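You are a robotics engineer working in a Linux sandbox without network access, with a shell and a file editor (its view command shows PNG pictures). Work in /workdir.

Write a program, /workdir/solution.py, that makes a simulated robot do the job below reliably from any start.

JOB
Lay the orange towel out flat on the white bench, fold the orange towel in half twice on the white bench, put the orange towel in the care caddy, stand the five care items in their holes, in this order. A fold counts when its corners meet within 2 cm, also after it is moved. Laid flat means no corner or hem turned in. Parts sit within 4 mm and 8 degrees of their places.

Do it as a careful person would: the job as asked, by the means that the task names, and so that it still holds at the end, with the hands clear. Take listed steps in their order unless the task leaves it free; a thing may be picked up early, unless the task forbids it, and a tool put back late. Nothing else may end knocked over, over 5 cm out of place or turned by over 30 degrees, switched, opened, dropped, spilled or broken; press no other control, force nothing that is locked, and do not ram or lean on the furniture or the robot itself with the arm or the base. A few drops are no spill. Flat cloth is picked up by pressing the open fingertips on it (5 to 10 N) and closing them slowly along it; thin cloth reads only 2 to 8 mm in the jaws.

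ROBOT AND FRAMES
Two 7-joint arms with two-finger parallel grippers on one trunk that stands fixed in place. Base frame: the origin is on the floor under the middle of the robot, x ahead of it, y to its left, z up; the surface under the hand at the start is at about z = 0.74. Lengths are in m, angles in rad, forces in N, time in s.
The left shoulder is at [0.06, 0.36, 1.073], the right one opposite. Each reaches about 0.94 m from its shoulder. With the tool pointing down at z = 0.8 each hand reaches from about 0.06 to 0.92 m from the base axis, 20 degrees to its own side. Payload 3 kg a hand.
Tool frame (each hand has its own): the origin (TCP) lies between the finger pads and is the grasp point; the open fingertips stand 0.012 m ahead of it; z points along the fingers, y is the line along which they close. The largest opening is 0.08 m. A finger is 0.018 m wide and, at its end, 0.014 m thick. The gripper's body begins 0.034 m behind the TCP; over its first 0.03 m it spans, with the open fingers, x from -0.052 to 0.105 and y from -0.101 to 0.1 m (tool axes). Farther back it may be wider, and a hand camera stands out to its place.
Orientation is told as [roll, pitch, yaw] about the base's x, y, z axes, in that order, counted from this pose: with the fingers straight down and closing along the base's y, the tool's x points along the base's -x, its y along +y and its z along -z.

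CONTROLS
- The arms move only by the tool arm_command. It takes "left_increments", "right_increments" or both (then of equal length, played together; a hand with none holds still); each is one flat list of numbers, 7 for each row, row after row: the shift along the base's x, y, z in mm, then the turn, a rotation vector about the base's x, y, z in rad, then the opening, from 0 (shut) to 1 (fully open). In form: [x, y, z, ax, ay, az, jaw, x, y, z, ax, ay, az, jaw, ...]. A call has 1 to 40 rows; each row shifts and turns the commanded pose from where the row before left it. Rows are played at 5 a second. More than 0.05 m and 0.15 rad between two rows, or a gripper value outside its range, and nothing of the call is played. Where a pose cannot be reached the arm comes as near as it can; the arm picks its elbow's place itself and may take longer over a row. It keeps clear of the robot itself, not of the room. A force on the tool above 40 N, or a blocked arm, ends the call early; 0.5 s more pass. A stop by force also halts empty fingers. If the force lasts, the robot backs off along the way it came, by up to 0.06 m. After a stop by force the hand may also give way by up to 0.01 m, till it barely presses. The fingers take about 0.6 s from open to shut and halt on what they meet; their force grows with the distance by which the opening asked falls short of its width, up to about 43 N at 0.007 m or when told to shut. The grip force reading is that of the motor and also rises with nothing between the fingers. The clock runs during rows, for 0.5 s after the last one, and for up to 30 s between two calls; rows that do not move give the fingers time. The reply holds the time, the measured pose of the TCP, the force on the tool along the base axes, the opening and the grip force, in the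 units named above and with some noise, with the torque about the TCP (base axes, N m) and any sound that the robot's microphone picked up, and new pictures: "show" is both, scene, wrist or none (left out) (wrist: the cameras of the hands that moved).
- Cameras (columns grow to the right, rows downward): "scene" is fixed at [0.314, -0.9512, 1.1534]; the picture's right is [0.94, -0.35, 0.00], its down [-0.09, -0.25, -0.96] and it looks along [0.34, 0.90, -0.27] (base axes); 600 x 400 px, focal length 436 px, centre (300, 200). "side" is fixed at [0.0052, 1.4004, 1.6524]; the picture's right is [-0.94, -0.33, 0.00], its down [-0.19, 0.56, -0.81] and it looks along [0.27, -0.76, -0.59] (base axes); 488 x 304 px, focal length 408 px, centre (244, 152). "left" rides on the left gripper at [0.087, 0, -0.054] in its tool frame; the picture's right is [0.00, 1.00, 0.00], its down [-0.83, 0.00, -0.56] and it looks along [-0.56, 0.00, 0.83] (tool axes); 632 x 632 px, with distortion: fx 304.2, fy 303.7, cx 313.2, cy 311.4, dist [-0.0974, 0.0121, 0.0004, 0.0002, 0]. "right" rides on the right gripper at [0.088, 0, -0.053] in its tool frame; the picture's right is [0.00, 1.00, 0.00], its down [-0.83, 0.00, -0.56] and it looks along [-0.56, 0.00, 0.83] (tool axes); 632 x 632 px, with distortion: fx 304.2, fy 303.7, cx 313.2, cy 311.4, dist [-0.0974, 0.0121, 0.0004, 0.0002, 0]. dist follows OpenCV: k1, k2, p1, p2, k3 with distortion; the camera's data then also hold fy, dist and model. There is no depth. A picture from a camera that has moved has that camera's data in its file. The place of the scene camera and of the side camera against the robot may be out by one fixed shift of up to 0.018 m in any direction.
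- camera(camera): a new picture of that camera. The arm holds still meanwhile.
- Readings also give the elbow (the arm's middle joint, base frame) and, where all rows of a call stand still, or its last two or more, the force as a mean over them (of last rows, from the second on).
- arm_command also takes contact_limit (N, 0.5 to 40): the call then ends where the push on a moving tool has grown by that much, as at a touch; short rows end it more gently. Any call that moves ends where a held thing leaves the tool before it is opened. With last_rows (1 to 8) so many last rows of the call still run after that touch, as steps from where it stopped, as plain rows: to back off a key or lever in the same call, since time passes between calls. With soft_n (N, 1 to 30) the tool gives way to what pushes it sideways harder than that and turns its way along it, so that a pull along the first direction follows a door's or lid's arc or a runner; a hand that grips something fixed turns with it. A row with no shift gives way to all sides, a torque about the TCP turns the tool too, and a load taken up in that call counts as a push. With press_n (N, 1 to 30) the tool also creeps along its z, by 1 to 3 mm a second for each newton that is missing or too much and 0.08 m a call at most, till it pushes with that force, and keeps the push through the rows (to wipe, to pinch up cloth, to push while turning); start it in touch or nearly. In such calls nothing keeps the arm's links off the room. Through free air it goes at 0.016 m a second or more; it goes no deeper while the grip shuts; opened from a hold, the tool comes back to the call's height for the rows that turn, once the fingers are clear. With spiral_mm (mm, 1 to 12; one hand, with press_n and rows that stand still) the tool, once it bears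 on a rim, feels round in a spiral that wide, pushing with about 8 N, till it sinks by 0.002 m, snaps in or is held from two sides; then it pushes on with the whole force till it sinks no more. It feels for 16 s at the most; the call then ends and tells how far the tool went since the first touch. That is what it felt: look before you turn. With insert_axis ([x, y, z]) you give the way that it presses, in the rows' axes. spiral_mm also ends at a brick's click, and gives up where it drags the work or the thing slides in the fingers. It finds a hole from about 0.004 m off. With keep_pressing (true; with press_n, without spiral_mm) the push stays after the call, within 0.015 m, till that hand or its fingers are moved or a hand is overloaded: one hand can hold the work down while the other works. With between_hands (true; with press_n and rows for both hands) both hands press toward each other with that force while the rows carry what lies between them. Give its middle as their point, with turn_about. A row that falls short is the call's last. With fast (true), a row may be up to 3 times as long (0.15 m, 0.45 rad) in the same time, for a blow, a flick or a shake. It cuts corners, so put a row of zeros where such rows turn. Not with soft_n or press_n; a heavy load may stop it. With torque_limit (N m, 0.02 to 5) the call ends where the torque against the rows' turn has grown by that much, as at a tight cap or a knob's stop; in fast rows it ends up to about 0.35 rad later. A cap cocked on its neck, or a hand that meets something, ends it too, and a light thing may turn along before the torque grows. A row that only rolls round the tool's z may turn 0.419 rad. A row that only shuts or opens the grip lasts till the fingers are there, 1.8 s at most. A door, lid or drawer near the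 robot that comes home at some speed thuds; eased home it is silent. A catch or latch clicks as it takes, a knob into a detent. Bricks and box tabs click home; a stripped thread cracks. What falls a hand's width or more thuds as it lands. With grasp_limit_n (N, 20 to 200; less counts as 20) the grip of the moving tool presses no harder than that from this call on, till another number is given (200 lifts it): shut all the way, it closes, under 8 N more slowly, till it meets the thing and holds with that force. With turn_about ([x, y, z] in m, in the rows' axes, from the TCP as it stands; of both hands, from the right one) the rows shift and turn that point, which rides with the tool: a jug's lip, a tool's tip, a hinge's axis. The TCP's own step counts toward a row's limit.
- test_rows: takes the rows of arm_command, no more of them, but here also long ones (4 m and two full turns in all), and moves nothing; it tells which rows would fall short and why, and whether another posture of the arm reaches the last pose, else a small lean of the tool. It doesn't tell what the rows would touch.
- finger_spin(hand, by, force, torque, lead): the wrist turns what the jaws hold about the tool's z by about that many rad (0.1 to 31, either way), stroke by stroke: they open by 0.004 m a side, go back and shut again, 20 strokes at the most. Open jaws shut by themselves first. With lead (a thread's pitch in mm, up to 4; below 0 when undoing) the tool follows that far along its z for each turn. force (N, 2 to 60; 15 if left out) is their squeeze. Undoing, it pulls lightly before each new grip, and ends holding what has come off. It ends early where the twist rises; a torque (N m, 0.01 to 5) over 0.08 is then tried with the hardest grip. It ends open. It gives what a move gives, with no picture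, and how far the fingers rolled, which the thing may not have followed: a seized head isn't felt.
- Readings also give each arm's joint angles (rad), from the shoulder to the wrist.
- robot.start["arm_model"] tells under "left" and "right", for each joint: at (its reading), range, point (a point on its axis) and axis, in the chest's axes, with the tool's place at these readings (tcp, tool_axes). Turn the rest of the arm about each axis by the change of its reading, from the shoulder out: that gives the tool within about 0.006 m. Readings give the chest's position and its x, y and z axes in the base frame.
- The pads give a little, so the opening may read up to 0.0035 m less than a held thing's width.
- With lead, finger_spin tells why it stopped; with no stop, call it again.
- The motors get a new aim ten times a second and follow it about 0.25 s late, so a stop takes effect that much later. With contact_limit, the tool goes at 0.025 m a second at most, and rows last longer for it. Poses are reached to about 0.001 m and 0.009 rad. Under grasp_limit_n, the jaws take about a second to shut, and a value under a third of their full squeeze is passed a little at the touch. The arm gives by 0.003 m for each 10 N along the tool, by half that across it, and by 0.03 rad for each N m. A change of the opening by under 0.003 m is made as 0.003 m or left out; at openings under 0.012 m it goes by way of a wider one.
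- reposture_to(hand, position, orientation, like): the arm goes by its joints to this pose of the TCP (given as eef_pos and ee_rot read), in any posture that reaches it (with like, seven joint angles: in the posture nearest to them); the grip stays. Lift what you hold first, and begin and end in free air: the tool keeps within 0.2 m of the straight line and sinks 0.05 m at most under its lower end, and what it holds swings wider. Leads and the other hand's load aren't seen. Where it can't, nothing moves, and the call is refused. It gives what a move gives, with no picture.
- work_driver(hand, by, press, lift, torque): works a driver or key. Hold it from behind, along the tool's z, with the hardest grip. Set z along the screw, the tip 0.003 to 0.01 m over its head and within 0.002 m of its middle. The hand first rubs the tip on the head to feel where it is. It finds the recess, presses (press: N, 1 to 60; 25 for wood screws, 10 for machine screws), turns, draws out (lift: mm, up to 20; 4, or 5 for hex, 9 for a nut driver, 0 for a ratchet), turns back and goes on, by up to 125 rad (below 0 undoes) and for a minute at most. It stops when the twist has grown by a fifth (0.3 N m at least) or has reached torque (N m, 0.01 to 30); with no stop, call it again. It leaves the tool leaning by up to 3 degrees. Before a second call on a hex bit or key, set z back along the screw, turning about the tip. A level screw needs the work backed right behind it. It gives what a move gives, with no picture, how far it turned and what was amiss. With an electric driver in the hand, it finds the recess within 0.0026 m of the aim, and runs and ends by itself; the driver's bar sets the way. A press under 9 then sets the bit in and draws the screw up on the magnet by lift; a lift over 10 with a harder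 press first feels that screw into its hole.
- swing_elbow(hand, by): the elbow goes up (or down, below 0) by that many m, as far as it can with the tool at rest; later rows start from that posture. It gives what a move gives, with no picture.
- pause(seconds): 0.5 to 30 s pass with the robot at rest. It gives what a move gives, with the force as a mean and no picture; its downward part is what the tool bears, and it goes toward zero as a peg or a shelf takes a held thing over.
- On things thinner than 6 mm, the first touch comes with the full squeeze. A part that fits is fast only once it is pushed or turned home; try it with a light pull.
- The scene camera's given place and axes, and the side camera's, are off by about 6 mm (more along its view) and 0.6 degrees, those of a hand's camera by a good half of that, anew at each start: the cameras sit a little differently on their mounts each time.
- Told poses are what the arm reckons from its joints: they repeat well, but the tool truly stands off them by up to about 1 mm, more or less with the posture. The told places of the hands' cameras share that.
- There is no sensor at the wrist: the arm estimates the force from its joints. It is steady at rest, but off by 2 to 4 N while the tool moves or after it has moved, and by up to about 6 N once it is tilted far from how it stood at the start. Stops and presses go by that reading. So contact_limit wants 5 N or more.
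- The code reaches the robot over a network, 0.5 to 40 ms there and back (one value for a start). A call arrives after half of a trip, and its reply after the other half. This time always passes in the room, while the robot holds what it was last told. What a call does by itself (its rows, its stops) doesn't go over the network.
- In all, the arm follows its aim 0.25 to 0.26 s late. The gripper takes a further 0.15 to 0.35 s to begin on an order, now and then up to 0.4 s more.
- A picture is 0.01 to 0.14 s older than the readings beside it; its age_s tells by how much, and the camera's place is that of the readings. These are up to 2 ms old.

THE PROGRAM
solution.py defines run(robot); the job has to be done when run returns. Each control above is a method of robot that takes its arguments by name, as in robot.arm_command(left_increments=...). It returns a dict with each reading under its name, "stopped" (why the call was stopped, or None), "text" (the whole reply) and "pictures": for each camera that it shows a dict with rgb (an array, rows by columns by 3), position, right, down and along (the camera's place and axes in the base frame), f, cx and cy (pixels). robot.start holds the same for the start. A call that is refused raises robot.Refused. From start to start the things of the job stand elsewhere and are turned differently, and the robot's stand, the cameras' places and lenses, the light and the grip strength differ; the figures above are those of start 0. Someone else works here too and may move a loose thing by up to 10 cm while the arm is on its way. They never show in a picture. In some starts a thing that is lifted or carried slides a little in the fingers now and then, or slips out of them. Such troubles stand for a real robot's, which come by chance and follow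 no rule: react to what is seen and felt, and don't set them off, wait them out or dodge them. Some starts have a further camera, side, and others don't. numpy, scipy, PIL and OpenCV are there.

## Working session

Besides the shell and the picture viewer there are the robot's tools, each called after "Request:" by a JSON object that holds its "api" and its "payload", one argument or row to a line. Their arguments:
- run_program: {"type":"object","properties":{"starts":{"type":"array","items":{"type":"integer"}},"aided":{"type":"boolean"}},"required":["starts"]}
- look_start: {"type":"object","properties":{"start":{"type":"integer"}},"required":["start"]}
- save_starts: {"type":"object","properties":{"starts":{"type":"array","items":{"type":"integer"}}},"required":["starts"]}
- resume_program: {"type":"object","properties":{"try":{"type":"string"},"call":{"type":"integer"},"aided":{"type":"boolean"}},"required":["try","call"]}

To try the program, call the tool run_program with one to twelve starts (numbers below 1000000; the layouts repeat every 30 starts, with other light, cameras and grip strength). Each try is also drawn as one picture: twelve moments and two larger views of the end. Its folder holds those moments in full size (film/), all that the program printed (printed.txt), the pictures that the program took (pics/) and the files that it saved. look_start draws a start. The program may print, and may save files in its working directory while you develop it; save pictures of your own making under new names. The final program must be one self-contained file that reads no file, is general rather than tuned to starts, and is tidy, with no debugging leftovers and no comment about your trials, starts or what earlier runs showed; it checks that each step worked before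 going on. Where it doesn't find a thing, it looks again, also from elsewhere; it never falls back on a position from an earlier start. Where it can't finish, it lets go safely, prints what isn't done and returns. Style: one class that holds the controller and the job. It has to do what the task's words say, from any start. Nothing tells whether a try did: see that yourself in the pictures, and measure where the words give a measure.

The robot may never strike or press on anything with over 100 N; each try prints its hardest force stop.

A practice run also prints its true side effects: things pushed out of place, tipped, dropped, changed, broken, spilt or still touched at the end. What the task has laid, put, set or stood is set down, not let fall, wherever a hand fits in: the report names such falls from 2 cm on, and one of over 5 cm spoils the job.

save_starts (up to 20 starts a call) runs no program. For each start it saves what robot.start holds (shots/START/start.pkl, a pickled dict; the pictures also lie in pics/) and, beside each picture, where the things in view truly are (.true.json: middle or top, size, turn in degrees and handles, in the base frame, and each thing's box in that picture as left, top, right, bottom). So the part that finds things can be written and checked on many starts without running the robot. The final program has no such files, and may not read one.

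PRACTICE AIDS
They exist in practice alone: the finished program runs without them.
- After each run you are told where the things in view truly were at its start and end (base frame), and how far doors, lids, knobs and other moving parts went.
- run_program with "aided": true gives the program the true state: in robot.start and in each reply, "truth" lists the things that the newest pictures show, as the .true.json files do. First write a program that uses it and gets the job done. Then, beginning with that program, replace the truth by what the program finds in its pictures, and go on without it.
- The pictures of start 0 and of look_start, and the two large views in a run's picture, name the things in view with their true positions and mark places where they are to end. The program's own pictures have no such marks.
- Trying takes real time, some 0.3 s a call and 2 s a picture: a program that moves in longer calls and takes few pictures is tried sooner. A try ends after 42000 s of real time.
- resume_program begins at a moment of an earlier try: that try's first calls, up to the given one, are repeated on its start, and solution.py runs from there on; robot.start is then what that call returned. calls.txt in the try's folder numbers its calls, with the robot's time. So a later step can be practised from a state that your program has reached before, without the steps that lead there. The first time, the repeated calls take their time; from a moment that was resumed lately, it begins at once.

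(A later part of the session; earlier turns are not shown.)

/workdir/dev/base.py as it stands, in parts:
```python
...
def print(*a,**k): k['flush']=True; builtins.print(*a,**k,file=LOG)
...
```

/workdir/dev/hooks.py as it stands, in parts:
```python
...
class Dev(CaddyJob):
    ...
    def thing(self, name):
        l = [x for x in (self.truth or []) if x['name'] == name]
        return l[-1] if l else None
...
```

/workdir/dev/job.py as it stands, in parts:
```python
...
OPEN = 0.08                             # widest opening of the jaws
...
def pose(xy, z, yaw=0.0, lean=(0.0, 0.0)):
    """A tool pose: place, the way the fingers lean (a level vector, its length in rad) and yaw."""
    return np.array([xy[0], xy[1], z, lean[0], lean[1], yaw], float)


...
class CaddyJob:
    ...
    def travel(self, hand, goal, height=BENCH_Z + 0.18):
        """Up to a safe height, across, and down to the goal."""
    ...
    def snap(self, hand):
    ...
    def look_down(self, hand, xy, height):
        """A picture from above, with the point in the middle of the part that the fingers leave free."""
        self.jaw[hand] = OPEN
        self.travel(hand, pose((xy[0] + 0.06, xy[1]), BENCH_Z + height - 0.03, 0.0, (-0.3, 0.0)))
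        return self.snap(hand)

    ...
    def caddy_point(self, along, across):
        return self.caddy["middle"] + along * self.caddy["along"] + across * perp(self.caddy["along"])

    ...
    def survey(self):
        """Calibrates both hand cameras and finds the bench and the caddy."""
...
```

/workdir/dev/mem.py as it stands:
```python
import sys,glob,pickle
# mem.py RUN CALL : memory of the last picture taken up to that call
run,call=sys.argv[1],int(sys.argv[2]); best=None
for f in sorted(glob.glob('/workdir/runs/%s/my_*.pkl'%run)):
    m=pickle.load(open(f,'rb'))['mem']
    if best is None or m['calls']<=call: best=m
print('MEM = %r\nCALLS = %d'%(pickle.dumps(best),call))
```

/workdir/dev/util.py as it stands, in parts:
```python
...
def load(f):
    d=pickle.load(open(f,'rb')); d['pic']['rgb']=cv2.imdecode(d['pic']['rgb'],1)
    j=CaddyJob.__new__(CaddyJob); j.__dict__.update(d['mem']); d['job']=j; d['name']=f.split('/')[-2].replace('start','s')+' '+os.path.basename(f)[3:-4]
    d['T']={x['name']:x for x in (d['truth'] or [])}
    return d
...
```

```bash
cd /workdir/dev; cat p9_tail.py hooks.py build.sh e12.py last.sh; cat seq.py show.py util.py
```

```text
    def run(self):
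        self.survey()
        self.lay_flat()


def run(robot):
    CaddyJob(robot).run()


# ======== development wrapper ========
import pickle, time, sys, traceback
np.set_printoptions(precision=3, suppress=True, linewidth=200)
LOG = open('log.txt', 'w')
def log(*a): print(*a, file=LOG, flush=True)
def short(v):
        if 'rgb' in v: return '<pic>'
        if 'fault' in v: return 'tip%s a%.0f f%.1f l%.3f/%.3f' % (v['point'], v['angle'], v['fault'], *v['lengths'])
        return '{' + ', '.join('%s: %s' % (k, short(x)) for k, x in v.items()) + '}'
    if isinstance(v, np.ndarray): return str(v) if v.size < 13 else '<%s>' % (v.shape,)
    if isinstance(v, (list, tuple)): return '(' + ', '.join(short(x) for x in v) + ')'
    if isinstance(v, float): return '%.4f' % v
    return str(v)
class Dev(CaddyJob):
    n = 0; calls = 0; truth = None; t0 = time.time()
    def __init__(self, robot):
        if 'arm_model' not in robot.start:
            robot.start['arm_model'] = {h: {'point': [[0.06, 0.36 * SIDE[h], 0]] * 2} for h in HANDS}
        CaddyJob.__init__(self, robot)
        if 'MEM' in globals() and robot.start['time_s'] > 1:
            self.__dict__.update({k: v for k, v in pickle.loads(MEM).items() if k not in ('jaw', 'n', 'calls')})
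            self.calls = CALLS
            self.jaw = {h: 0.0 if self.width(h) < 0.012 else min(self.width(h), OPEN) for h in HANDS}
    def view(self, cam, name):
        p = self.call('camera', camera=cam)['pictures'][cam]; self.n += 1
        cv2.imwrite('my_%03d_%s_%s.png' % (self.n, cam, name), p['rgb'][:, :, ::-1]); t = self.thing('orange towel')
        log('   VIEW', self.n, '#%d' % self.calls, cam, name, t and (t['own_corners'], t['lies_open']))
    def call(self, control, **a):
        r = CaddyJob.call(self, control, **a); self.calls += 1; s = self.state
        if r.get('truth'): self.truth = r['truth']
        if control != 'camera':
            hs = [h for h in HANDS if h + '_increments' in a or a.get('hand') == h] or HANDS
            opt = {k: v for k, v in a.items() if 'increments' not in k}
            log('      #%d t=%.1f' % (self.calls, s['time_s']), *['%s%s F%s w%.4f g%.0f' % (h[0], self.here(h), s[h + '_force'], self.width(h), s[h + '_gripper_force']) for h in hs], opt or '', 'Q', *[np.round(s[h + '_joint angles'], 2) for h in hs])
            ex = [l for l in r['text'].split('\n') if l.strip() and not l.startswith(('time_s', 'left_', 'right_', 'chest ', 'left joints allow', 'right joints allow', 'stops so far'))]
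            if ex: log('      TEXT', ex)
        return r
    def thing(self, name):
        l = [x for x in (self.truth or []) if x['name'] == name]
        return l[-1] if l else None
    def snap(self, hand):
        p = CaddyJob.snap(self, hand); self.n += 1; f = sys._getframe(1)
        while f.f_code.co_name in ('look_down', 'w', 'look_at_towel', '<listcomp>'): f = f.f_back
        q = dict(p); q['rgb'] = cv2.imencode('.png', p['rgb'])[1]
        pickle.dump(dict(pic=q, truth=self.truth, hand=hand, poses={h: self.here(h) for h in HANDS}, widths={h: self.width(h) for h in HANDS},
                         mem={k: v for k, v in self.__dict__.items() if k not in ('robot', 'state', 'truth')}), open('my_%03d_%s_%s.pkl' % (self.n, hand[0], f.f_code.co_name), 'wb'))
        t = self.thing('orange towel')
        log('   PIC', self.n, '#%d' % self.calls, hand, f.f_code.co_name, t and (t['own_corners'], t['lies_open']))
        return p
def traced(name):
    fn = getattr(CaddyJob, name)
    def w(self, *a, **k):
        quiet = name in QUIET
        if not quiet: log('>', name, *[short(x) for x in a], short(k) if k else '')
        r = fn(self, *a, **k)
        log('<', name, short(r), *(['w=%.4f' % self.width(a[0])] if name == 'pinch' else []), *([] if quiet else ['t=%.0f #%d real=%.0f' % (self.state['time_s'], self.calls, time.time() - self.t0)]))
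        return r
    setattr(Dev, name, w)
QUIET = 'long_hem_end best_hem flat_corners calibrate find_bench find_caddy'.split()
for _n in QUIET + 'trail open_out spread take_tip pinch lay_flat'.split() + globals().get('MORE', []):
    if hasattr(CaddyJob, _n): traced(_n)
def run(robot):
    job = Dev(robot)
    try:
        globals().get('experiment', Dev.run)(job)
    except Exception:
        log(traceback.format_exc()); print(traceback.format_exc().strip().split('\n')[-1])
    log('END', short({k: v for k, v in job.__dict__.items() if k in ('mount', 'near_x', 'right_y', 'caddy')}))
#!/bin/bash
# build.sh [experiment.py|-] [RUN CALL]  |  build.sh final
cd /workdir/dev
cat p[0-9]_*.py > job.py
if [ "$1" = final ]; then cp job.py ../solution.py; else
  cat job.py hooks.py > ../solution.py
  if [ -n "$1" -a "$1" != - ]; then cat $1 >> ../solution.py; fi
  if [ -n "$2" ]; then python3 mem.py $2 $3 >> ../solution.py; fi
fi
python3 -m py_compile ../solution.py && echo built; date
def cn(job, cam='scene', name='x'):
    job.view(cam, name)
    return np.array(job.thing('orange towel')['own_corners'])[:, :2]
def pinch_all(job, grips, opening=0.034, press=6, thick=0.002):
    hands = list(grips); tilt = thick / 0.03
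    for h in hands: job.jaw[h] = opening
    job.move({h: [pose(s - opening / 2 * i, BENCH_Z + z, job.here(h)[5], tilt * i) for z in (0.055, TIP + 0.009 + thick)] for h, (s, i) in grips.items()}, step=0.02)
    gaps = np.linspace(opening, 0.008, 4)[1:]
    job.play({h: [[0] * 6 + [opening]] * 4 + [[*(1000 * (opening - 0.004) / 6 * i), 0, 0, 0, 0, g] for g in gaps] for h, (s, i) in grips.items()}, press_n=press)
    job.set_jaws(hands, 0.0)
    job.move({h: [pose(job.here(h), job.here(h)[2] + 0.012, job.here(h)[5])] for h in hands}, step=0.01, rest=1)
    assert all(job.holds_cloth(h) for h in hands)
def scoop(job, grips, flap, thick, press=6):
    hands = list(grips); opening = flap; tilt = (thick + 0.002) / (opening + 0.007)
    for h in hands: job.jaw[h] = opening
    job.move({h: [pose(s + (opening / 2 - 0.012) * i, BENCH_Z + z, job.here(h)[5], tilt * i) for z in (0.055, TIP + 0.009 + thick)] for h, (s, i) in grips.items()}, step=0.02)
    gaps = np.linspace(opening, 0.008, 4)[1:]
    job.play({h: [[0] * 6 + [opening]] * 4 + [[*(5 * i), 0, 0, 0, 0, opening]] * 4 + [[0] * 6 + [opening]] + [[0] * 6 + [g] for g in gaps] for h, (s, i) in grips.items()}, press_n=press)
    job.set_jaws(hands, 0.0)
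    job.move({h: [pose(job.here(h), job.here(h)[2] + 0.012, job.here(h)[5])] for h in hands}, step=0.01, rest=1)
    assert all(job.holds_cloth(h) for h in hands)
def carry(job, at, goal, pts):
    job.move({h: [job.aloft(h, at[h][:2] + s * (goal[h] - at[h][:2]), BENCH_Z + TIP + z, at[h][5]) for s, z in pts] for h in at}, step=0.02)
def release(job, hands, way, z):
    job.move({h: [pose(job.here(h), BENCH_Z + TIP + z, job.here(h)[5])] for h in hands}, step=0.02)
    job.set_jaws(hands, 0.022)
    job.move({h: [job.aloft(h, job.here(h)[:2] + 0.04 * way, BENCH_Z + TIP + zz, job.here(h)[5]) for zz in (z, 0.08)] for h in hands}, step=0.012)
FL = 0.02
def fold1(job):
    outline = job.look_at_towel()
    tips = [t for t in job.tips(outline) if t['angle'] < 125]
    tips.sort(key=lambda t: t['point'][0])
    src = dict(zip(('right', 'left'), sorted(tips[:2], key=lambda t: t['point'][1])))
    dst = dict(zip(('right', 'left'), sorted(tips[2:], key=lambda t: t['point'][1])))
    way = unit(sum(dst[h]['point'] - src[h]['point'] for h in HANDS))
    grips = {}
    for h in HANDS[::-1]:
        along = unit(src[OTHER[h]]['point'] - src[h]['point'])
        grips[h] = (src[h]['point'] + FROM_CORNER * along + FL * way, way)
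        job.hover(h, grips[h][0], along)
    pinch_all(job, grips)
    cn(job, 'right', 'held')
    at = {h: job.here(h) for h in HANDS}
    goal = {h: dst[h]['point'] - FL * way + FROM_CORNER * unit(dst[OTHER[h]]['point'] - dst[h]['point']) for h in HANDS}
    carry(job, at, goal, [(0.15, 0.06), (0.5, 0.11), (0.8, 0.07), (0.88, 0.045)])
    job.snap('left'); job.snap('right')
    carry(job, at, goal, [(1, 0.012)])
    release(job, HANDS, way, 0.007)
    job.park('left'); job.look_at_towel()
def rect(job):
    outline = job.look_at_towel()
    (cx, cy), sides, ang = cv2.minAreaRect((outline * 1000).astype(np.float32))
    ang = np.radians(ang) + (0 if sides[0] > sides[1] else np.pi / 2)
    way = toward(ang); way *= np.sign(way[1]); mid = np.array([cx, cy]) / 1000; half = max(sides) / 2000
    log('rect', mid, sides, way)
    return mid, half, way
def fold2(job):
    mid, half, way = rect(job)
    end = mid - (half - 0.004) * way
    pull = end[1] - (job.right_y - 0.032)
    spot = end + 0.05 * way
    job.hover('right', spot, -perp(way)); yaw = job.here('right')[5]
    job.jaw['right'] = 0.03
    job.go('right', pose(spot, BENCH_Z + TIP + 0.014, yaw), step=0.02)
    n = int(np.ceil(pull / 0.008))
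    job.play({'right': [[0] * 6 + [0.03]] * 4 + [[*(-1000 * pull / n * way), 0, 0, 0, 0, 0.03]] * n}, press_n=6)
    job.go('right', job.raised('right', 0.06))
    end = end - pull * way
    tilt = 1.1; job.jaw['right'] = 0.045
    grip = end + 0.012 * way
    job.go('right', pose(end - 0.05 * way, 0.83, yaw, tilt * way), pose(end - 0.04 * way, 0.75, yaw, tilt * way), step=0.03)
    job.go('right', pose(grip, 0.748, yaw, tilt * way), step=0.01, contact_limit=10)
    job.set_jaws(['right'], 0.0)
    job.go('right', pose(grip - 0.02 * way, 0.79, yaw), pose(grip - 0.045 * way, 0.79, yaw), step=0.015)
    c = cn(job, 'right', 'upright')
    at = {'right': job.here('right')}
    left = c[np.argsort(c[:, 1])[2:]].mean(0)
    goal = {'right': left - 0.022 * way - 0.07 * -perp(way)}
    carry(job, at, goal, [(0.15, 0.08), (0.5, 0.15), (0.8, 0.09), (0.86, 0.06), (1, 0.016)])
    release(job, ['right'], way, 0.011)
def transfer(job):
    mid, half, way = rect(job)
    end = mid - (half - 0.002) * way
    spot = end + 0.065 * way
    job.jaw['right'] = 0.04
    yaw = heading(-perp(way))
    job.travel('right', pose(spot, 0.84, yaw))
    job.go('right', pose(spot, BENCH_Z + TIP + 0.018, yaw), step=0.02)
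    pull = end[1] - (job.right_y - 0.032)
    n = int(np.ceil(pull / 0.008))
    job.play({'right': [[0] * 6 + [0.04]] * 4 + [[0, -1000 * pull / n, 0, 0, 0, 0, 0.04]] * n}, press_n=6)
    job.go('right', job.raised('right', 0.06)); cn(job, 'right', 'dragged')
    end = end - [0, pull]
    tilt = 1.1; job.jaw['right'] = 0.05
    grip = end + 0.014 * way
    job.go('right', pose(end - 0.05 * way, 0.83, yaw, tilt * way), pose(end - 0.04 * way, 0.752, yaw, tilt * way), step=0.03)
    job.go('right', pose(grip, 0.75, yaw, tilt * way), step=0.01, contact_limit=10); cn(job, 'right', 'around')
    job.set_jaws(['right'], 0.0)
    job.go('right', pose(grip, 0.8, yaw, 0.7 * way), pose(grip + 0.04 * way, 0.9, yaw, 0.2 * way), pose(grip + 0.12 * way, 1.0, yaw), step=0.02)
    cn(job, 'scene', 'hang')
    a = -job.caddy['along']; yaw2 = heading(perp(-a))
    P = lambda s, z: job.aloft('right', job.caddy_point(s, 0), z, yaw2)
    job.go('right', P(0.19, 1.0), P(0.19, 0.945), step=0.02, rest=3); cn(job, 'scene', 'beyond')
    job.go('right', P(0.08, 0.92), P(0.0, 0.86), step=0.015); cn(job, 'scene', 'rack')
    job.go('right', P(-0.075, 0.81), P(-0.1, 0.80), P(-0.095, 0.77), step=0.015); cn(job, 'right', 'down')
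    job.set_jaws(['right'], 0.024); cn(job, 'right', 'open')
    job.go('right', job.here('right') + np.r_[0.025 * a, 0, 0, 0, 0], job.here('right') + np.r_[0.025 * a, 0.1, 0, 0, 0], step=0.012); cn(job, 'right', 'up')
    job.look_down('right', job.caddy['middle'], 0.35)
def experiment(job):
    fold2(job); transfer(job)
#!/bin/bash
# last.sh [regex] : log of the newest run, shortened
d=$(ls -d /workdir/runs/0*| tail -1); sed 's/ F\[[^]]*\]//g; s/ Q .*//; s/real=[0-9]*//; s/   */ /g' $d/log.txt | grep -E "${1:-.}" | cut -c1-${2:-170}
from util import *
import re
# seq.py run... : one line of small top-down pictures per overview look
ims=[];lab=[]
W=int(sys.argv[2]); cols=int(sys.argv[1])
for r in sys.argv[3:]:
    for f in files(r+'/my_*.pkl'):
        if re.search('survey|take_tip|genexpr',f): continue
        d=load(f); j=d['job']; low=np.array([j.near_x-.01,j.right_y-.02]); im=j.top_down(d['pic'],low,low+[.52,.48],.742).copy()
        px=lambda p:tuple(int(v) for v in ((np.array(p[:2])-low)*1000)[::-1])
        ol=j.outline(d['pic'])
        if ol is not None:
            for t in j.tips(ol): cv2.circle(im,px(t['point']),9,(0,255,0) if t['clean'] else (0,0,255),2)
        t=d['T'].get('orange towel')
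        if t:
            for c in t['own_corners']: cv2.circle(im,px(c),4,(0,0,0),-1)
        ims.append(im[:,:,::-1].copy()); lab.append('%s #%d %s%s %s'%(r.split('start')[1],j.calls,d['hand'][0],os.path.basename(f)[9],t['lies_open'] if t else ''))
mont(ims,'/workdir/v/a.png',cols,W,lab); print(len(ims))
from util import *
# show.py cols w [o] patterns : raw pictures, or top-down with tips when 'o' is given
a=sys.argv[3:]; o=a[0]=='o'; ims=[];lab=[]
for f in files(*a[o:]):
    if f.endswith('.png'): ims.append(cv2.imread(f)); lab.append(f[-30:]); continue
    d=load(f); im=d['pic']['rgb']; j=d['job']
    if o and j.caddy:
        low=np.array([j.near_x-.02,j.right_y-.03]); im=j.top_down(d['pic'],low,low+[.62,.56],.742).copy()
        px=lambda p:tuple(int(v) for v in ((np.array(p[:2])-low)*1000)[::-1])
        ol=j.outline(d['pic'])
        if ol is not None:
            for t in j.tips(ol):
                cv2.circle(im,px(t['point']),7,(0,255,0) if t['clean'] else (0,0,255),1)
        if 'orange towel' in d['T']:
            for c in d['T']['orange towel']['own_corners']: cv2.circle(im,px(c),2,(0,0,0),-1)
    ims.append(im[:,:,::-1].copy()); lab.append(d['name'])
mont(ims,'/workdir/v/a.png',int(sys.argv[1]),int(sys.argv[2]),lab); print(len(ims))
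import sys,glob,pickle,os,cv2,numpy as np
sys.path.insert(0,'/workdir/dev')
from mont import mont
from job import *
np.set_printoptions(precision=4,suppress=True,linewidth=200)
def load(f):
    d=pickle.load(open(f,'rb')); d['pic']['rgb']=cv2.imdecode(d['pic']['rgb'],1)
    j=CaddyJob.__new__(CaddyJob); j.__dict__.update(d['mem']); d['job']=j; d['name']=f.split('/')[-2].replace('start','s')+' '+os.path.basename(f)[3:-4]
    d['T']={x['name']:x for x in (d['truth'] or [])}
    return d
def files(*pats):
    return [f for p in pats for f in sorted(glob.glob('/workdir/runs/'+p))]
```

View /workdir/start0/pics/000_left.png

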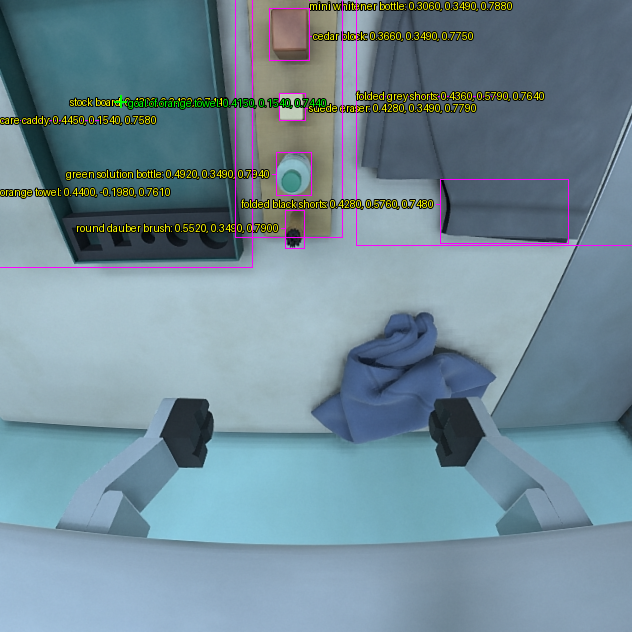

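```bash
cd /workdir; ls shots/0 shots/0/pics; python3 -c "
import json
t=json.load(open('shots/0/pics/000_left.true.json'))
for x in (t if isinstance(t,list) else t.get('things',t)): print(x)
" | cut -c1-600; ls runs | tail -5; ls runs/026_start13 | head -40
```

```text
shots/0:
pics
start.pkl

shots/0/pics:
000_left.json
000_left.png
000_left.true.json
000_right.json
000_right.png
000_right.true.json
000_scene.json
000_scene.png
000_scene.true.json
000_side.json
000_side.png
000_side.true.json
{'name': 'orange towel', 'centre': [0.44, -0.198, 0.761], 'corners': [[0.373, -0.12, 0.746], [0.407, -0.303, 0.755], [0.451, -0.31, 0.747], [0.52, -0.112, 0.756]], 'top_z': 0.806, 'own_corners': [[0.451, -0.31, 0.747], [0.416, -0.243, 0.741], [0.533, -0.151, 0.754], [0.415, -0.204, 0.741]], 'lies_open': 0.19, 'box': [-28, 180, -24, 206]}
{'name': 'white bench', 'top': [0.64, 0.179, 0.74], 'size': [1.154, 0.78], 'yaw': 90.0}
{'name': 'care caddy', 'top': [0.415, 0.154, 0.744], 'size': [0.226, 0.246], 'yaw': 90.0}
{'name': 'green solution bottle', 'centre': [0.492, 0.349, 0.794], 'size': [0.036, 0.036, 0.092], 'yaw': -90.0, 'tilt': 0, 'foot_top_z': [0.748, 0.84], 'box': [276, 152, 311, 195]}
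{'name': 'mini whitener bottle', 'centre': [0.306, 0.349, 0.788], 'size': [0.027, 0.027, 0.08], 'yaw': -90.0, 'tilt': 0, 'foot_top_z': [0.748, 0.828], 'box': [275, -33, 305, -13]}
{'name': 'round dauber brush', 'centre': [0.552, 0.349, 0.79], 'size': [0.021, 0.021, 0.085], 'yaw': -90.0, 'tilt': 0, 'foot_top_z': [0.748, 0.833], 'box': [285, 210, 304, 248]}
{'name': 'suede eraser', 'centre': [0.428, 0.349, 0.779], 'size': [0.023, 0.023, 0.062], 'yaw': -90.0, 'tilt': 0, 'foot_top_z': [0.748, 0.81], 'box': [279, 93, 305, 120]}
{'name': 'cedar block', 'centre': [0.366, 0.349, 0.775], 'size': [0.032, 0.032, 0.055], 'yaw': -90.0, 'tilt': 0, 'foot_top_z': [0.748, 0.803], 'box': [269, 8, 309, 60]}
{'name': 'stock board', 'centre': [0.43, 0.349, 0.744], 'size': [0.09, 0.3, 0.008], 'yaw': -90.0, 'tilt': 0, 'foot_top_z': [0.74, 0.748], 'box': [235, -33, 342, 237]}
{'name': 'care caddy', 'centre': [0.445, 0.154, 0.758], 'size': [0.236, 0.316, 0.036], 'yaw': -90.0, 'tilt': 0, 'foot_top_z': [0.74, 0.776], 'box': [-31, -32, 252, 267]}
{'name': 'folded grey shorts', 'centre': [0.436, 0.579, 0.764], 'size': [0.317, 0.278, 0.016], 'yaw': -89.0, 'tilt': 0, 'foot_top_z': [0.756, 0.772], 'box': [356, -32, 658, 245]}
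{'name': 'folded black shorts', 'centre': [0.428, 0.576, 0.748], 'size': [0.317, 0.278, 0.016], 'yaw': -91.0, 'tilt': 0, 'foot_top_z': [0.737, 0.758], 'box': [440, 179, 568, 243]}
022_start13
023_start13
024_start13
025_start13
026_start13
calls.txt
film
film.png
log.txt
my_001_r_rect.pkl
my_002_right_upright.png
my_003_r_rect.pkl
my_004_right_dragged.png
my_005_right_around.png
my_006_scene_hang.png
my_007_scene_beyond.png
my_008_scene_rack.png
my_009_right_down.png
my_010_right_open.png
my_011_right_up.png
my_012_r_transfer.pkl
pics
printed.txt
solution.py
```

```bash
cd /workdir; cat > dev/t4.py <<'E'
import json,glob,numpy as np
for s in range(30):
    T={}
    for f in glob.glob(f'shots/{s}/pics/*.true.json'):
        t=json.load(open(f))
        for x in (t if isinstance(t,list) else t.get('things',t)):
            if 'centre' in x: T[x['name']]=x
    b=T.get('stock board'); c=T.get('care caddy')
    out=[]
    for n,off in (('mini whitener bottle',-.124),('cedar block',-.064),('suede eraser',-.002),('green solution bottle',.062),('round dauber brush',.122)):
        x=T.get(n)
        if not x: out.append(n[:4]+' ?'); continue
        d=np.array(x['centre'])-np.array(b['centre'])
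        if abs(d[0]-off)+abs(d[1])>.003 or abs(x['yaw']+90)>1: out.append('%s(%.3f,%.3f z%.3f y%d t%d)'%(n[:4],d[0],d[1],x['foot_top_z'][0],x['yaw'],x['tilt']))
    print(s,'board',b['centre'][:2],b['yaw'],'caddy',c['centre'][:2],c['yaw'],*out)
E
python3 dev/t4.py; cat runs/026_start13/printed.txt | head -30
```

```text
0 board [0.43, 0.349] -90.0 caddy [0.445, 0.154] -90.0
1 board [0.43, 0.249] -90.0 caddy [0.445, 0.054] -90.0
2 board [0.48, 0.149] -90.0 caddy [0.495, -0.046] -90.0 sued(0.011,0.003 z0.748 y-153 t0)
3 board [0.43, 0.199] -90.0 caddy [0.445, 0.004] -90.0 sued(0.011,-0.002 z0.748 y171 t0)
4 board [0.43, 0.349] -90.0 caddy [0.445, 0.154] -90.0 mini(-0.147,0.006 z0.748 y175 t0)
5 board [0.43, 0.249] -90.0 caddy [0.445, 0.054] -90.0 mini(-0.145,-0.024 z0.748 y162 t0) sued(-0.016,0.009 z0.748 y-70 t0)
6 board [0.43, 0.349] -90.0 caddy [0.445, 0.154] -90.0 mini(-0.175,-0.076 z0.738 y139 t90)
7 board [0.43, 0.249] -90.0 caddy [0.445, 0.054] -90.0 sued(-0.014,-0.002 z0.748 y123 t0)
8 board [0.48, 0.299] -90.0 caddy [0.495, 0.104] -90.0
9 board [0.43, 0.249] -90.0 caddy [0.445, 0.054] -90.0 sued(0.017,-0.003 z0.748 y13 t0)
10 board [0.48, 0.149] -90.0 caddy [0.495, -0.046] -90.0 mini(-0.145,-0.044 z0.748 y180 t0)
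11 board [0.43, 0.349] -90.0 caddy [0.445, 0.154] -90.0
12 board [0.43, 0.199] -90.0 caddy [0.445, 0.004] -90.0 sued(-0.017,0.003 z0.748 y-177 t0)
13 board [0.43, 0.149] -90.0 caddy [0.445, -0.046] -90.0 mini(-0.145,0.002 z0.748 y26 t0)
14 board [0.48, 0.299] -90.0 caddy [0.495, 0.104] -90.0 ceda(-0.148,-0.043 z0.748 y-2 t0) sued(-0.048,0.009 z0.748 y-179 t0)
15 board [0.43, 0.349] -90.0 caddy [0.445, 0.154] -90.0
16 board [0.48, 0.149] -90.0 caddy [0.495, -0.046] -90.0
17 board [0.43, 0.249] -90.0 caddy [0.445, 0.054] -90.0
18 board [0.48, 0.349] -90.0 caddy [0.495, 0.154] -90.0
19 board [0.48, 0.349] -90.0 caddy [0.495, 0.154] -90.0
20 board [0.53, 0.199] -90.0 caddy [0.545, 0.004] -90.0
21 board [0.48, 0.299] -90.0 caddy [0.495, 0.104] -90.0
22 board [0.48, 0.299] -90.0 caddy [0.495, 0.104] -90.0
23 board [0.48, 0.299] -90.0 caddy [0.495, 0.104] -90.0 mini(-0.140,0.011 z0.748 y91 t0) ceda(-0.085,0.003 z0.748 y-62 t0)
24 board [0.43, 0.249] -90.0 caddy [0.445, 0.054] -90.0
25 board [0.43, 0.349] -90.0 caddy [0.445, 0.154] -90.0 mini(-0.134,0.006 z0.748 y101 t0)
26 board [0.43, 0.349] -90.0 caddy [0.445, 0.154] -90.0
27 board [0.43, 0.249] -90.0 caddy [0.445, 0.054] -90.0
28 board [0.48, 0.299] -90.0 caddy [0.495, 0.104] -90.0
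29 board [0.43, 0.249] -90.0 caddy [0.445, 0.054] -90.0
```

Request:
{"api": "save_starts", "payload": {
  "starts": [36,44,66,30,31,35]
}}

```text
shots/36: start.pkl, pics/000_scene.true.json, pics/000_right.true.json, pics/000_left.true.json, pics/000_side.true.json
shots/44: start.pkl, pics/000_scene.true.json, pics/000_right.true.json, pics/000_left.true.json, pics/000_side.true.json
shots/66: start.pkl, pics/000_scene.true.json, pics/000_right.true.json, pics/000_left.true.json, pics/000_side.true.json
shots/30: start.pkl, pics/000_scene.true.json, pics/000_right.true.json, pics/000_left.true.json, pics/000_side.true.json
shots/31: start.pkl, pics/000_scene.true.json, pics/000_right.true.json, pics/000_left.true.json, pics/000_side.true.json
shots/35: start.pkl, pics/000_scene.true.json, pics/000_right.true.json, pics/000_left.true.json, pics/000_side.true.json
```

```bash
cd /workdir/dev; sed -i 's/for s in range(30):/import sys\nfor s in map(int,sys.argv[1:]):/' t4.py; cd ..; python3 dev/t4.py 36 44 66 30 31 35
cat > dev/e13.py <<'E'
def experiment(job):
    job.survey()
    rack = job.caddy_point(0.13, 0)
    board = job.caddy_point(-0.015, 0.195)
    job.look_down('left', board, 0.45)
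    job.look_down('left', board, 0.32)
    job.look_down('left', board - [0.1, 0], 0.32)
    job.look_down('left', rack, 0.25)
    job.jaw['left'] = OPEN
    job.travel('left', pose(rack + [0.085, 0], 0.86, 0.0, (-0.4, 0)));  job.snap('left')
    job.travel('left', pose(rack + [0.06, 0], 0.87, 0.0, (-0.0, 0)));  job.snap('left')
    job.travel('left', pose(rack + [-0.06, 0], 0.9, np.pi/2 - 0.01, (-0.0, 0)));  job.snap('left')
    for name in ('green solution bottle', 'mini whitener bottle', 'cedar block', 'suede eraser', 'round dauber brush'):
        t = job.thing(name)
        if t is None:
            job.look_down('left', board, 0.45); t = job.thing(name)
        if t is None: continue
        job.travel('left', pose(t['centre'], 0.9, 0.0), 0.92); job.snap('left')
E
cd dev; ./build.sh e13.py
```

```text
36 board [0.43, 0.349] -90.0 caddy [0.445, 0.154] -90.0 mini(-0.175,-0.076 z0.738 y139 t90)
44 board [0.48, 0.299] -90.0 caddy [0.495, 0.104] -90.0 ceda(-0.148,-0.043 z0.748 y-2 t0) sued(-0.048,0.009 z0.748 y-179 t0)
66 board [0.43, 0.349] -90.0 caddy [0.445, 0.154] -90.0 mini(-0.175,-0.076 z0.738 y139 t90)
30 board [0.43, 0.349] -90.0 caddy [0.445, 0.154] -90.0
31 board [0.43, 0.249] -90.0 caddy [0.445, 0.054] -90.0
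35 board [0.43, 0.249] -90.0 caddy [0.445, 0.054] -90.0 mini(-0.145,-0.024 z0.748 y162 t0) sued(-0.016,0.009 z0.748 y-70 t0)
built
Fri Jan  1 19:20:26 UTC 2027
```

Request:
{"api": "run_program", "payload": {
  "starts": [6,14,5,20,10,23],
  "aided": true
}}

```text
start 6: the program ran to its end; ended at 34 s after 35 calls; force stops 0; side effects: none; picture: runs/028_start6/film.png
truly, at the start (base frame, m): orange towel middle [0.435, -0.168, 0.762], its own corners [[0.5, -0.262, 0.747], [0.428, -0.226, 0.741], [0.477, -0.081, 0.76], [0.421, -0.173, 0.741]], 20% lying open; white bench top [0.64, 0.179, 0.74], turned 90.0 degrees; care caddy top [0.415, 0.154, 0.744], turned 90.0 degrees; green solution bottle middle [0.492, 0.349, 0.794], turned -90.0 degrees; mini whitener bottle middle [0.255, 0.273, 0.753], turned 139.0 degrees; round dauber brush middle [0.552, 0.349, 0.79], turned -90.0 degrees; suede eraser middle [0.428, 0.349, 0.779], turned -90.0 degrees; cedar block middle [0.366, 0.349, 0.775], turned -90.0 degrees; care caddy middle [0.445, 0.154, 0.758], turned -90.0 degrees; stock board middle [0.43, 0.349, 0.744], turned -90.0 degrees; folded grey shorts middle [0.436, 0.579, 0.764], turned -89.0 degrees; folded black shorts middle [0.428, 0.576, 0.748], turned -91.0 degrees
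truly, at the end (base frame, m): orange towel middle [0.435, -0.168, 0.762], its own corners [[0.5, -0.262, 0.747], [0.428, -0.226, 0.741], [0.477, -0.081, 0.76], [0.421, -0.173, 0.741]], 20% lying open; white bench top [0.64, 0.179, 0.74], turned 90.0 degrees; care caddy top [0.415, 0.154, 0.744], turned 90.0 degrees; green solution bottle middle [0.492, 0.349, 0.794], turned -90.0 degrees; mini whitener bottle middle [0.255, 0.273, 0.753], turned 139.0 degrees; round dauber brush middle [0.552, 0.349, 0.79], turned -90.0 degrees; suede eraser middle [0.428, 0.349, 0.779], turned -90.0 degrees; cedar block middle [0.366, 0.349, 0.775], turned -90.0 degrees; stock board middle [0.43, 0.349, 0.744], turned -90.0 degrees; care caddy middle [0.445, 0.154, 0.758], turned -90.0 degrees; folded grey shorts middle [0.436, 0.579, 0.764], turned -89.0 degrees; folded black shorts middle [0.428, 0.576, 0.748], turned -91.0 degrees; blue work shorts middle [0.863, 0.533, 0.768], its own corners (two of the hem, then the upper outer ends) [[0.907, 0.486, 0.741], [0.894, 0.594, 0.741], [0.912, 0.584, 0.764], [0.95, 0.531, 0.743]], the middle of its top edge [0.869, 0.623, 0.776], 24% lying open

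start 14: the program ran to its end; ended at 37 s after 37 calls; force stops 0; side effects: none; picture: runs/028_start14/film.png
truly, at the start (base frame, m): orange towel middle [0.579, -0.236, 0.764], its own corners [[0.638, -0.328, 0.756], [0.583, -0.293, 0.741], [0.638, -0.18, 0.741], [0.552, -0.272, 0.768]], 17% lying open; white bench top [0.69, 0.129, 0.74], turned 90.0 degrees; care caddy top [0.465, 0.104, 0.744], turned 90.0 degrees; green solution bottle middle [0.542, 0.299, 0.794], turned -90.0 degrees; mini whitener bottle middle [0.356, 0.299, 0.788], turned -90.0 degrees; round dauber brush middle [0.602, 0.299, 0.79], turned -90.0 degrees; suede eraser middle [0.432, 0.308, 0.779], turned -179.0 degrees; cedar block middle [0.332, 0.256, 0.775], turned -2.0 degrees; stock board middle [0.48, 0.299, 0.744], turned -90.0 degrees; care caddy middle [0.495, 0.104, 0.758], turned -90.0 degrees; folded grey shorts middle [0.486, 0.529, 0.764], turned -89.0 degrees; folded black shorts middle [0.478, 0.526, 0.748], turned -91.0 degrees
truly, at the end (base frame, m): orange towel middle [0.579, -0.236, 0.764], its own corners [[0.638, -0.328, 0.756], [0.583, -0.293, 0.741], [0.638, -0.18, 0.741], [0.552, -0.272, 0.768]], 17% lying open; white bench top [0.69, 0.129, 0.74], turned 90.0 degrees; care caddy top [0.465, 0.104, 0.744], turned 90.0 degrees; green solution bottle middle [0.542, 0.299, 0.794], turned -90.0 degrees; mini whitener bottle middle [0.356, 0.299, 0.788], turned -90.0 degrees; round dauber brush middle [0.602, 0.299, 0.79], turned -90.0 degrees; suede eraser middle [0.432, 0.308, 0.779], turned -179.0 degrees; cedar block middle [0.332, 0.256, 0.775], turned -2.0 degrees; stock board middle [0.48, 0.299, 0.744], turned -90.0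 degrees; care caddy middle [0.495, 0.104, 0.758], turned -90.0 degrees; folded grey shorts middle [0.486, 0.529, 0.764], turned -89.0 degrees; folded black shorts middle [0.478, 0.526, 0.748], turned -91.0 degrees; blue work shorts middle [0.912, 0.483, 0.768], its own corners (two of the hem, then the upper outer ends) [[0.957, 0.436, 0.741], [0.944, 0.545, 0.741], [0.962, 0.534, 0.764], [0.999, 0.482, 0.743]], the middle of its top edge [0.918, 0.573, 0.776], 24% lying open

start 5: the program ran to its end; ended at 37 s after 33 calls; force stops 0; side effects: none; picture: runs/028_start5/film.png
truly, at the start (base frame, m): orange towel middle [0.523, -0.303, 0.763], its own corners [[0.546, -0.403, 0.749], [0.485, -0.353, 0.741], [0.599, -0.171, 0.761], [0.484, -0.339, 0.741]], 24% lying open; white bench top [0.64, 0.079, 0.74], turned 90.0 degrees; care caddy top [0.415, 0.054, 0.744], turned 90.0 degrees; green solution bottle middle [0.492, 0.249, 0.794], turned -90.0 degrees; mini whitener bottle middle [0.285, 0.225, 0.788], turned 162.0 degrees; round dauber brush middle [0.552, 0.249, 0.79], turned -90.0 degrees; suede eraser middle [0.414, 0.258, 0.779], turned -70.0 degrees; cedar block middle [0.366, 0.249, 0.775], turned -90.0 degrees; stock board middle [0.43, 0.249, 0.744], turned -90.0 degrees; care caddy middle [0.445, 0.054, 0.758], turned -90.0 degrees; folded grey shorts middle [0.436, 0.479, 0.764], turned -89.0 degrees; folded black shorts middle [0.428, 0.476, 0.748], turned -91.0 degrees
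truly, at the end (base frame, m): orange towel middle [0.523, -0.303, 0.763], its own corners [[0.546, -0.403, 0.749], [0.485, -0.353, 0.741], [0.599, -0.171, 0.761], [0.484, -0.339, 0.741]], 24% lying open; white bench top [0.64, 0.079, 0.74], turned 90.0 degrees; care caddy top [0.415, 0.054, 0.744], turned 90.0 degrees; green solution bottle middle [0.492, 0.249, 0.794], turned -90.0 degrees; mini whitener bottle middle [0.285, 0.225, 0.788], turned 162.0 degrees; round dauber brush middle [0.552, 0.249, 0.79], turned -90.0 degrees; suede eraser middle [0.414, 0.258, 0.779], turned -70.0 degrees; cedar block middle [0.366, 0.249, 0.775], turned -90.0 degrees; stock board middle [0.43, 0.249, 0.744], turned -90.0 degrees; care caddy middle [0.445, 0.054, 0.758], turned -90.0 degrees; folded grey shorts middle [0.436, 0.479, 0.764], turned -89.0 degrees; folded black shorts middle [0.428, 0.476, 0.748], turned -91.0 degrees; blue work shorts middle [0.863, 0.433, 0.768], its own corners (two of the hem, then the upper outer ends) [[0.907, 0.386, 0.741], [0.894, 0.494, 0.741], [0.912, 0.484, 0.764], [0.95, 0.431, 0.743]], the middle of its top edge [0.869, 0.523, 0.776], 24% lying open

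start 20: the program ran to its end; ended at 41 s after 39 calls; force stops 0; side effects: none; picture: runs/028_start20/film.png
truly, at the start (base frame, m): orange towel middle [0.641, -0.362, 0.764], its own corners [[0.681, -0.466, 0.746], [0.619, -0.394, 0.741], [0.705, -0.286, 0.763], [0.61, -0.406, 0.741]], 19% lying open; white bench top [0.74, 0.029, 0.74], turned 90.0 degrees; care caddy top [0.515, 0.004, 0.744], turned 90.0 degrees; green solution bottle middle [0.592, 0.199, 0.794], turned -90.0 degrees; mini whitener bottle middle [0.406, 0.199, 0.788], turned -90.0 degrees; round dauber brush middle [0.652, 0.199, 0.79], turned -90.0 degrees; suede eraser middle [0.528, 0.199, 0.779], turned -90.0 degrees; cedar block middle [0.466, 0.199, 0.775], turned -90.0 degrees; stock board middle [0.53, 0.199, 0.744], turned -90.0 degrees; care caddy middle [0.545, 0.004, 0.758], turned -90.0 degrees; folded grey shorts middle [0.536, 0.429, 0.764], turned -89.0 degrees; folded black shorts middle [0.528, 0.426, 0.748], turned -91.0 degrees
truly, at the end (base frame, m): orange towel middle [0.641, -0.362, 0.764], its own corners [[0.681, -0.466, 0.746], [0.619, -0.394, 0.741], [0.705, -0.286, 0.763], [0.61, -0.406, 0.741]], 19% lying open; white bench top [0.74, 0.029, 0.74], turned 90.0 degrees; care caddy top [0.515, 0.004, 0.744], turned 90.0 degrees; green solution bottle middle [0.592, 0.199, 0.794], turned -90.0 degrees; mini whitener bottle middle [0.406, 0.199, 0.788], turned -90.0 degrees; round dauber brush middle [0.652, 0.199, 0.79], turned -90.0 degrees; suede eraser middle [0.528, 0.199, 0.779], turned -90.0 degrees; cedar block middle [0.466, 0.199, 0.775], turned -90.0 degrees; stock board middle [0.53, 0.199, 0.744], turned -90.0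 degrees; care caddy middle [0.545, 0.004, 0.758], turned -90.0 degrees; folded grey shorts middle [0.536, 0.429, 0.764], turned -89.0 degrees; folded black shorts middle [0.528, 0.426, 0.748], turned -91.0 degrees; blue work shorts middle [0.962, 0.383, 0.768], its own corners (two of the hem, then the upper outer ends) [[1.007, 0.336, 0.741], [0.994, 0.445, 0.741], [1.012, 0.434, 0.764], [1.05, 0.382, 0.743]], the middle of its top edge [0.969, 0.473, 0.776], 24% lying open

start 10: the program ran to its end; ended at 34 s after 33 calls; force stops 0; side effects: none; picture: runs/028_start10/film.png
truly, at the start (base frame, m): orange towel middle [0.576, -0.363, 0.762], its own corners [[0.627, -0.463, 0.745], [0.567, -0.425, 0.741], [0.592, -0.228, 0.755], [0.555, -0.412, 0.761]], 23% lying open; white bench top [0.69, -0.021, 0.74], turned 90.0 degrees; care caddy top [0.465, -0.046, 0.744], turned 90.0 degrees; green solution bottle middle [0.542, 0.149, 0.794], turned -90.0 degrees; mini whitener bottle middle [0.335, 0.105, 0.788], turned 180.0 degrees; round dauber brush middle [0.602, 0.149, 0.79], turned -90.0 degrees; suede eraser middle [0.478, 0.149, 0.779], turned -90.0 degrees; cedar block middle [0.416, 0.149, 0.775], turned -90.0 degrees; stock board middle [0.48, 0.149, 0.744], turned -90.0 degrees; folded grey shorts middle [0.486, 0.379, 0.764], turned -89.0 degrees; care caddy middle [0.495, -0.046, 0.758], turned -90.0 degrees; folded black shorts middle [0.478, 0.376, 0.748], turned -91.0 degrees
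truly, at the end (base frame, m): orange towel middle [0.576, -0.363, 0.762], its own corners [[0.627, -0.463, 0.745], [0.567, -0.425, 0.741], [0.592, -0.228, 0.755], [0.555, -0.412, 0.761]], 23% lying open; white bench top [0.69, -0.021, 0.74], turned 90.0 degrees; care caddy top [0.465, -0.046, 0.744], turned 90.0 degrees; green solution bottle middle [0.542, 0.149, 0.794], turned -90.0 degrees; mini whitener bottle middle [0.335, 0.105, 0.788], turned 180.0 degrees; round dauber brush middle [0.602, 0.149, 0.79], turned -90.0 degrees; suede eraser middle [0.478, 0.149, 0.779], turned -90.0 degrees; cedar block middle [0.416, 0.149, 0.775], turned -90.0 degrees; stock board middle [0.48, 0.149, 0.744], turned -90.0 degrees; care caddy middle [0.495, -0.046, 0.758], turned -90.0 degrees; folded grey shorts middle [0.486, 0.379, 0.764], turned -89.0 degrees; folded black shorts middle [0.478, 0.376, 0.748], turned -91.0 degrees; blue work shorts middle [0.912, 0.333, 0.768], its own corners (two of the hem, then the upper outer ends) [[0.957, 0.286, 0.741], [0.944, 0.395, 0.741], [0.962, 0.384, 0.764], [1.0, 0.332, 0.743]], the middle of its top edge [0.919, 0.423, 0.776], 24% lying open

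start 23: the program ran to its end; ended at 43 s after 39 calls; force stops 0; side effects: none; picture: runs/028_start23/film.png
truly, at the start (base frame, m): orange towel middle [0.526, -0.205, 0.76], its own corners [[0.529, -0.319, 0.755], [0.493, -0.255, 0.741], [0.629, -0.158, 0.741], [0.497, -0.185, 0.742]], 20% lying open; white bench top [0.69, 0.129, 0.74], turned 90.0 degrees; care caddy top [0.465, 0.104, 0.744], turned 90.0 degrees; green solution bottle middle [0.542, 0.299, 0.794], turned -90.0 degrees; mini whitener bottle middle [0.34, 0.31, 0.788], turned 91.0 degrees; round dauber brush middle [0.602, 0.299, 0.79], turned -90.0 degrees; suede eraser middle [0.478, 0.299, 0.779], turned -90.0 degrees; cedar block middle [0.395, 0.302, 0.775], turned -62.0 degrees; stock board middle [0.48, 0.299, 0.744], turned -90.0 degrees; care caddy middle [0.495, 0.104, 0.758], turned -90.0 degrees; folded grey shorts middle [0.486, 0.529, 0.764], turned -89.0 degrees; folded black shorts middle [0.478, 0.526, 0.748], turned -91.0 degrees; blue work shorts middle [0.912, 0.483, 0.768], its own corners (two of the hem, then the upper outer ends) [[0.957, 0.436, 0.741], [0.944, 0.545, 0.741], [0.962, 0.534, 0.764], [0.999, 0.482, 0.743]], the middle of its top edge [0.918, 0.573, 0.776], 24% lying open
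truly, at the end (base frame, m): orange towel middle [0.526, -0.205, 0.76], its own corners [[0.529, -0.319, 0.755], [0.493, -0.255, 0.741], [0.629, -0.158, 0.741], [0.497, -0.185, 0.742]], 20% lying open; white bench top [0.69, 0.129, 0.74], turned 90.0 degrees; care caddy top [0.465, 0.104, 0.744], turned 90.0 degrees; green solution bottle middle [0.542, 0.299, 0.794], turned -90.0 degrees; mini whitener bottle middle [0.34, 0.31, 0.788], turned 91.0 degrees; round dauber brush middle [0.602, 0.299, 0.79], turned -90.0 degrees; suede eraser middle [0.478, 0.299, 0.779], turned -90.0 degrees; cedar block middle [0.395, 0.302, 0.775], turned -62.0 degrees; stock board middle [0.48, 0.299, 0.744], turned -90.0 degrees; care caddy middle [0.495, 0.104, 0.758], turned -90.0 degrees; folded grey shorts middle [0.486, 0.529, 0.764], turned -89.0 degrees; folded black shorts middle [0.478, 0.526, 0.748], turned -91.0 degrees; blue work shorts middle [0.912, 0.483, 0.768], its own corners (two of the hem, then the upper outer ends) [[0.957, 0.436, 0.741], [0.944, 0.545, 0.741], [0.962, 0.534, 0.764], [0.999, 0.482, 0.743]], the middle of its top edge [0.918, 0.573, 0.776], 24% lying open
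```

```bash
cd /workdir/dev; ls ../runs/028_start14/*.pkl | sed 's/.*\///' | tr '\n' ' '; python3 show.py 3 520 '028_start14/my_00[5-9]*' '028_start14/my_010*'
```

```text
my_001_r_survey.pkl my_002_r_survey.pkl my_003_r_survey.pkl my_004_r_survey.pkl my_005_l_survey.pkl my_006_l_survey.pkl my_007_l_experiment.pkl my_008_l_experiment.pkl my_009_l_experiment.pkl my_010_l_experiment.pkl my_011_l_experiment.pkl my_012_l_experiment.pkl my_013_l_experiment.pkl my_014_l_experiment.pkl my_015_l_experiment.pkl my_016_l_experiment.pkl my_017_l_experiment.pkl my_018_l_experiment.pkl 6
```

View /workdir/v/a.png

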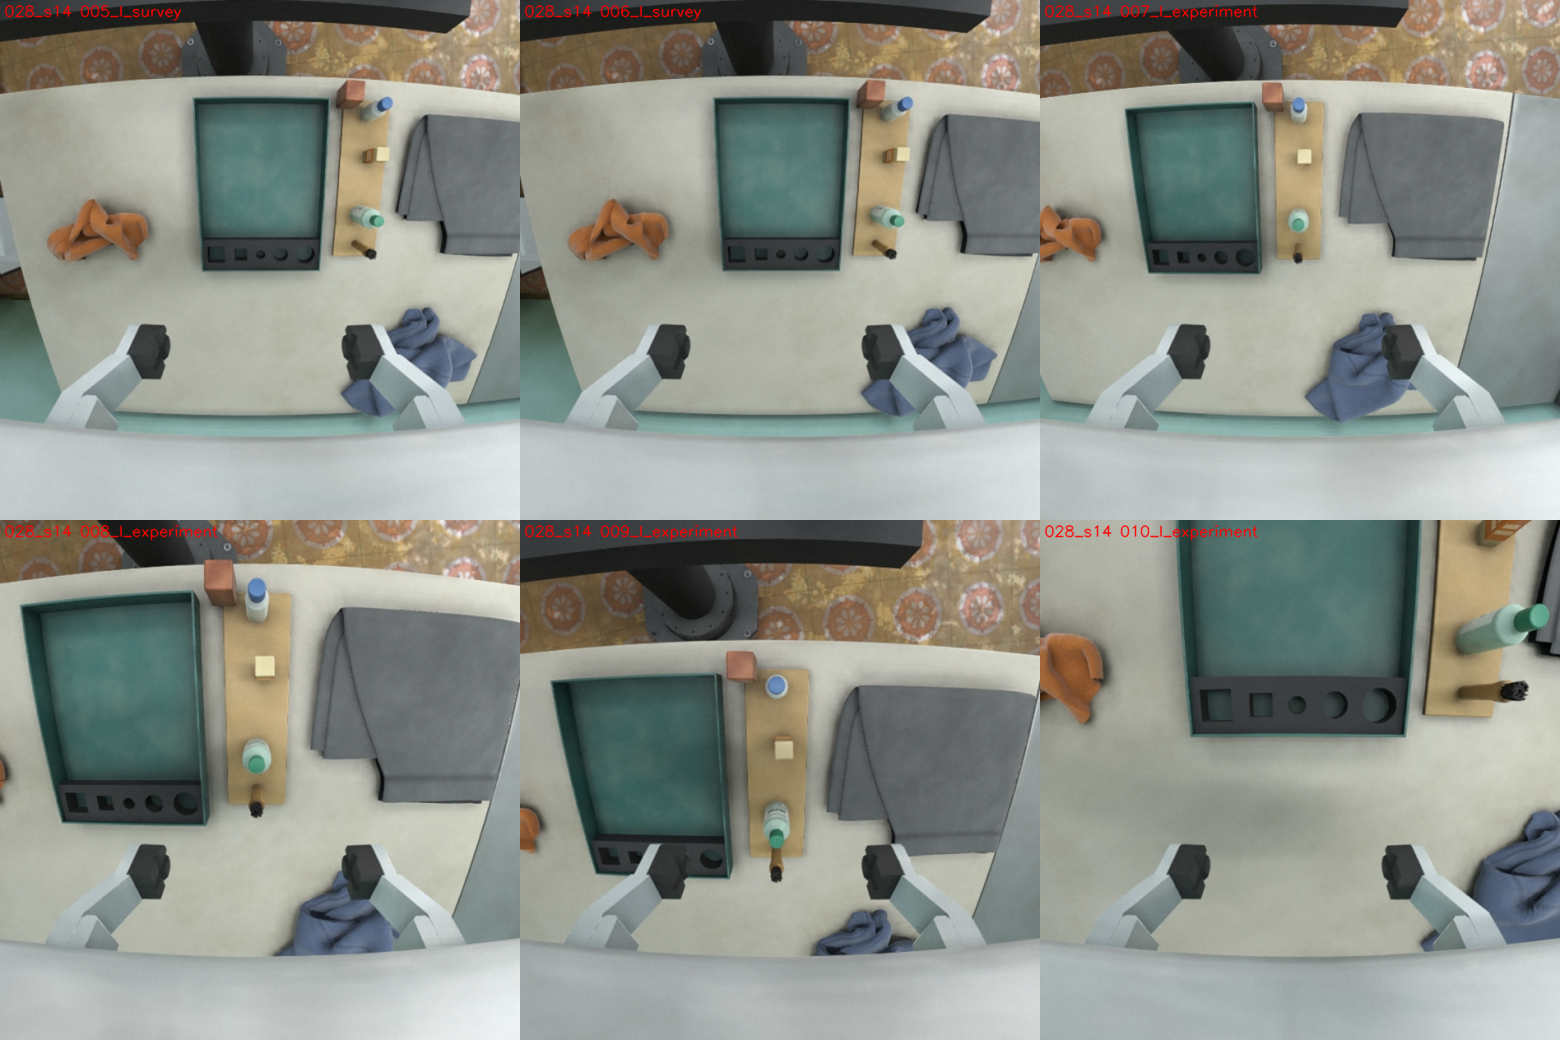

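```bash
cd /workdir/dev; python3 show.py 4 400 '028_start14/my_01[1-8]*'
```

```text
8
```

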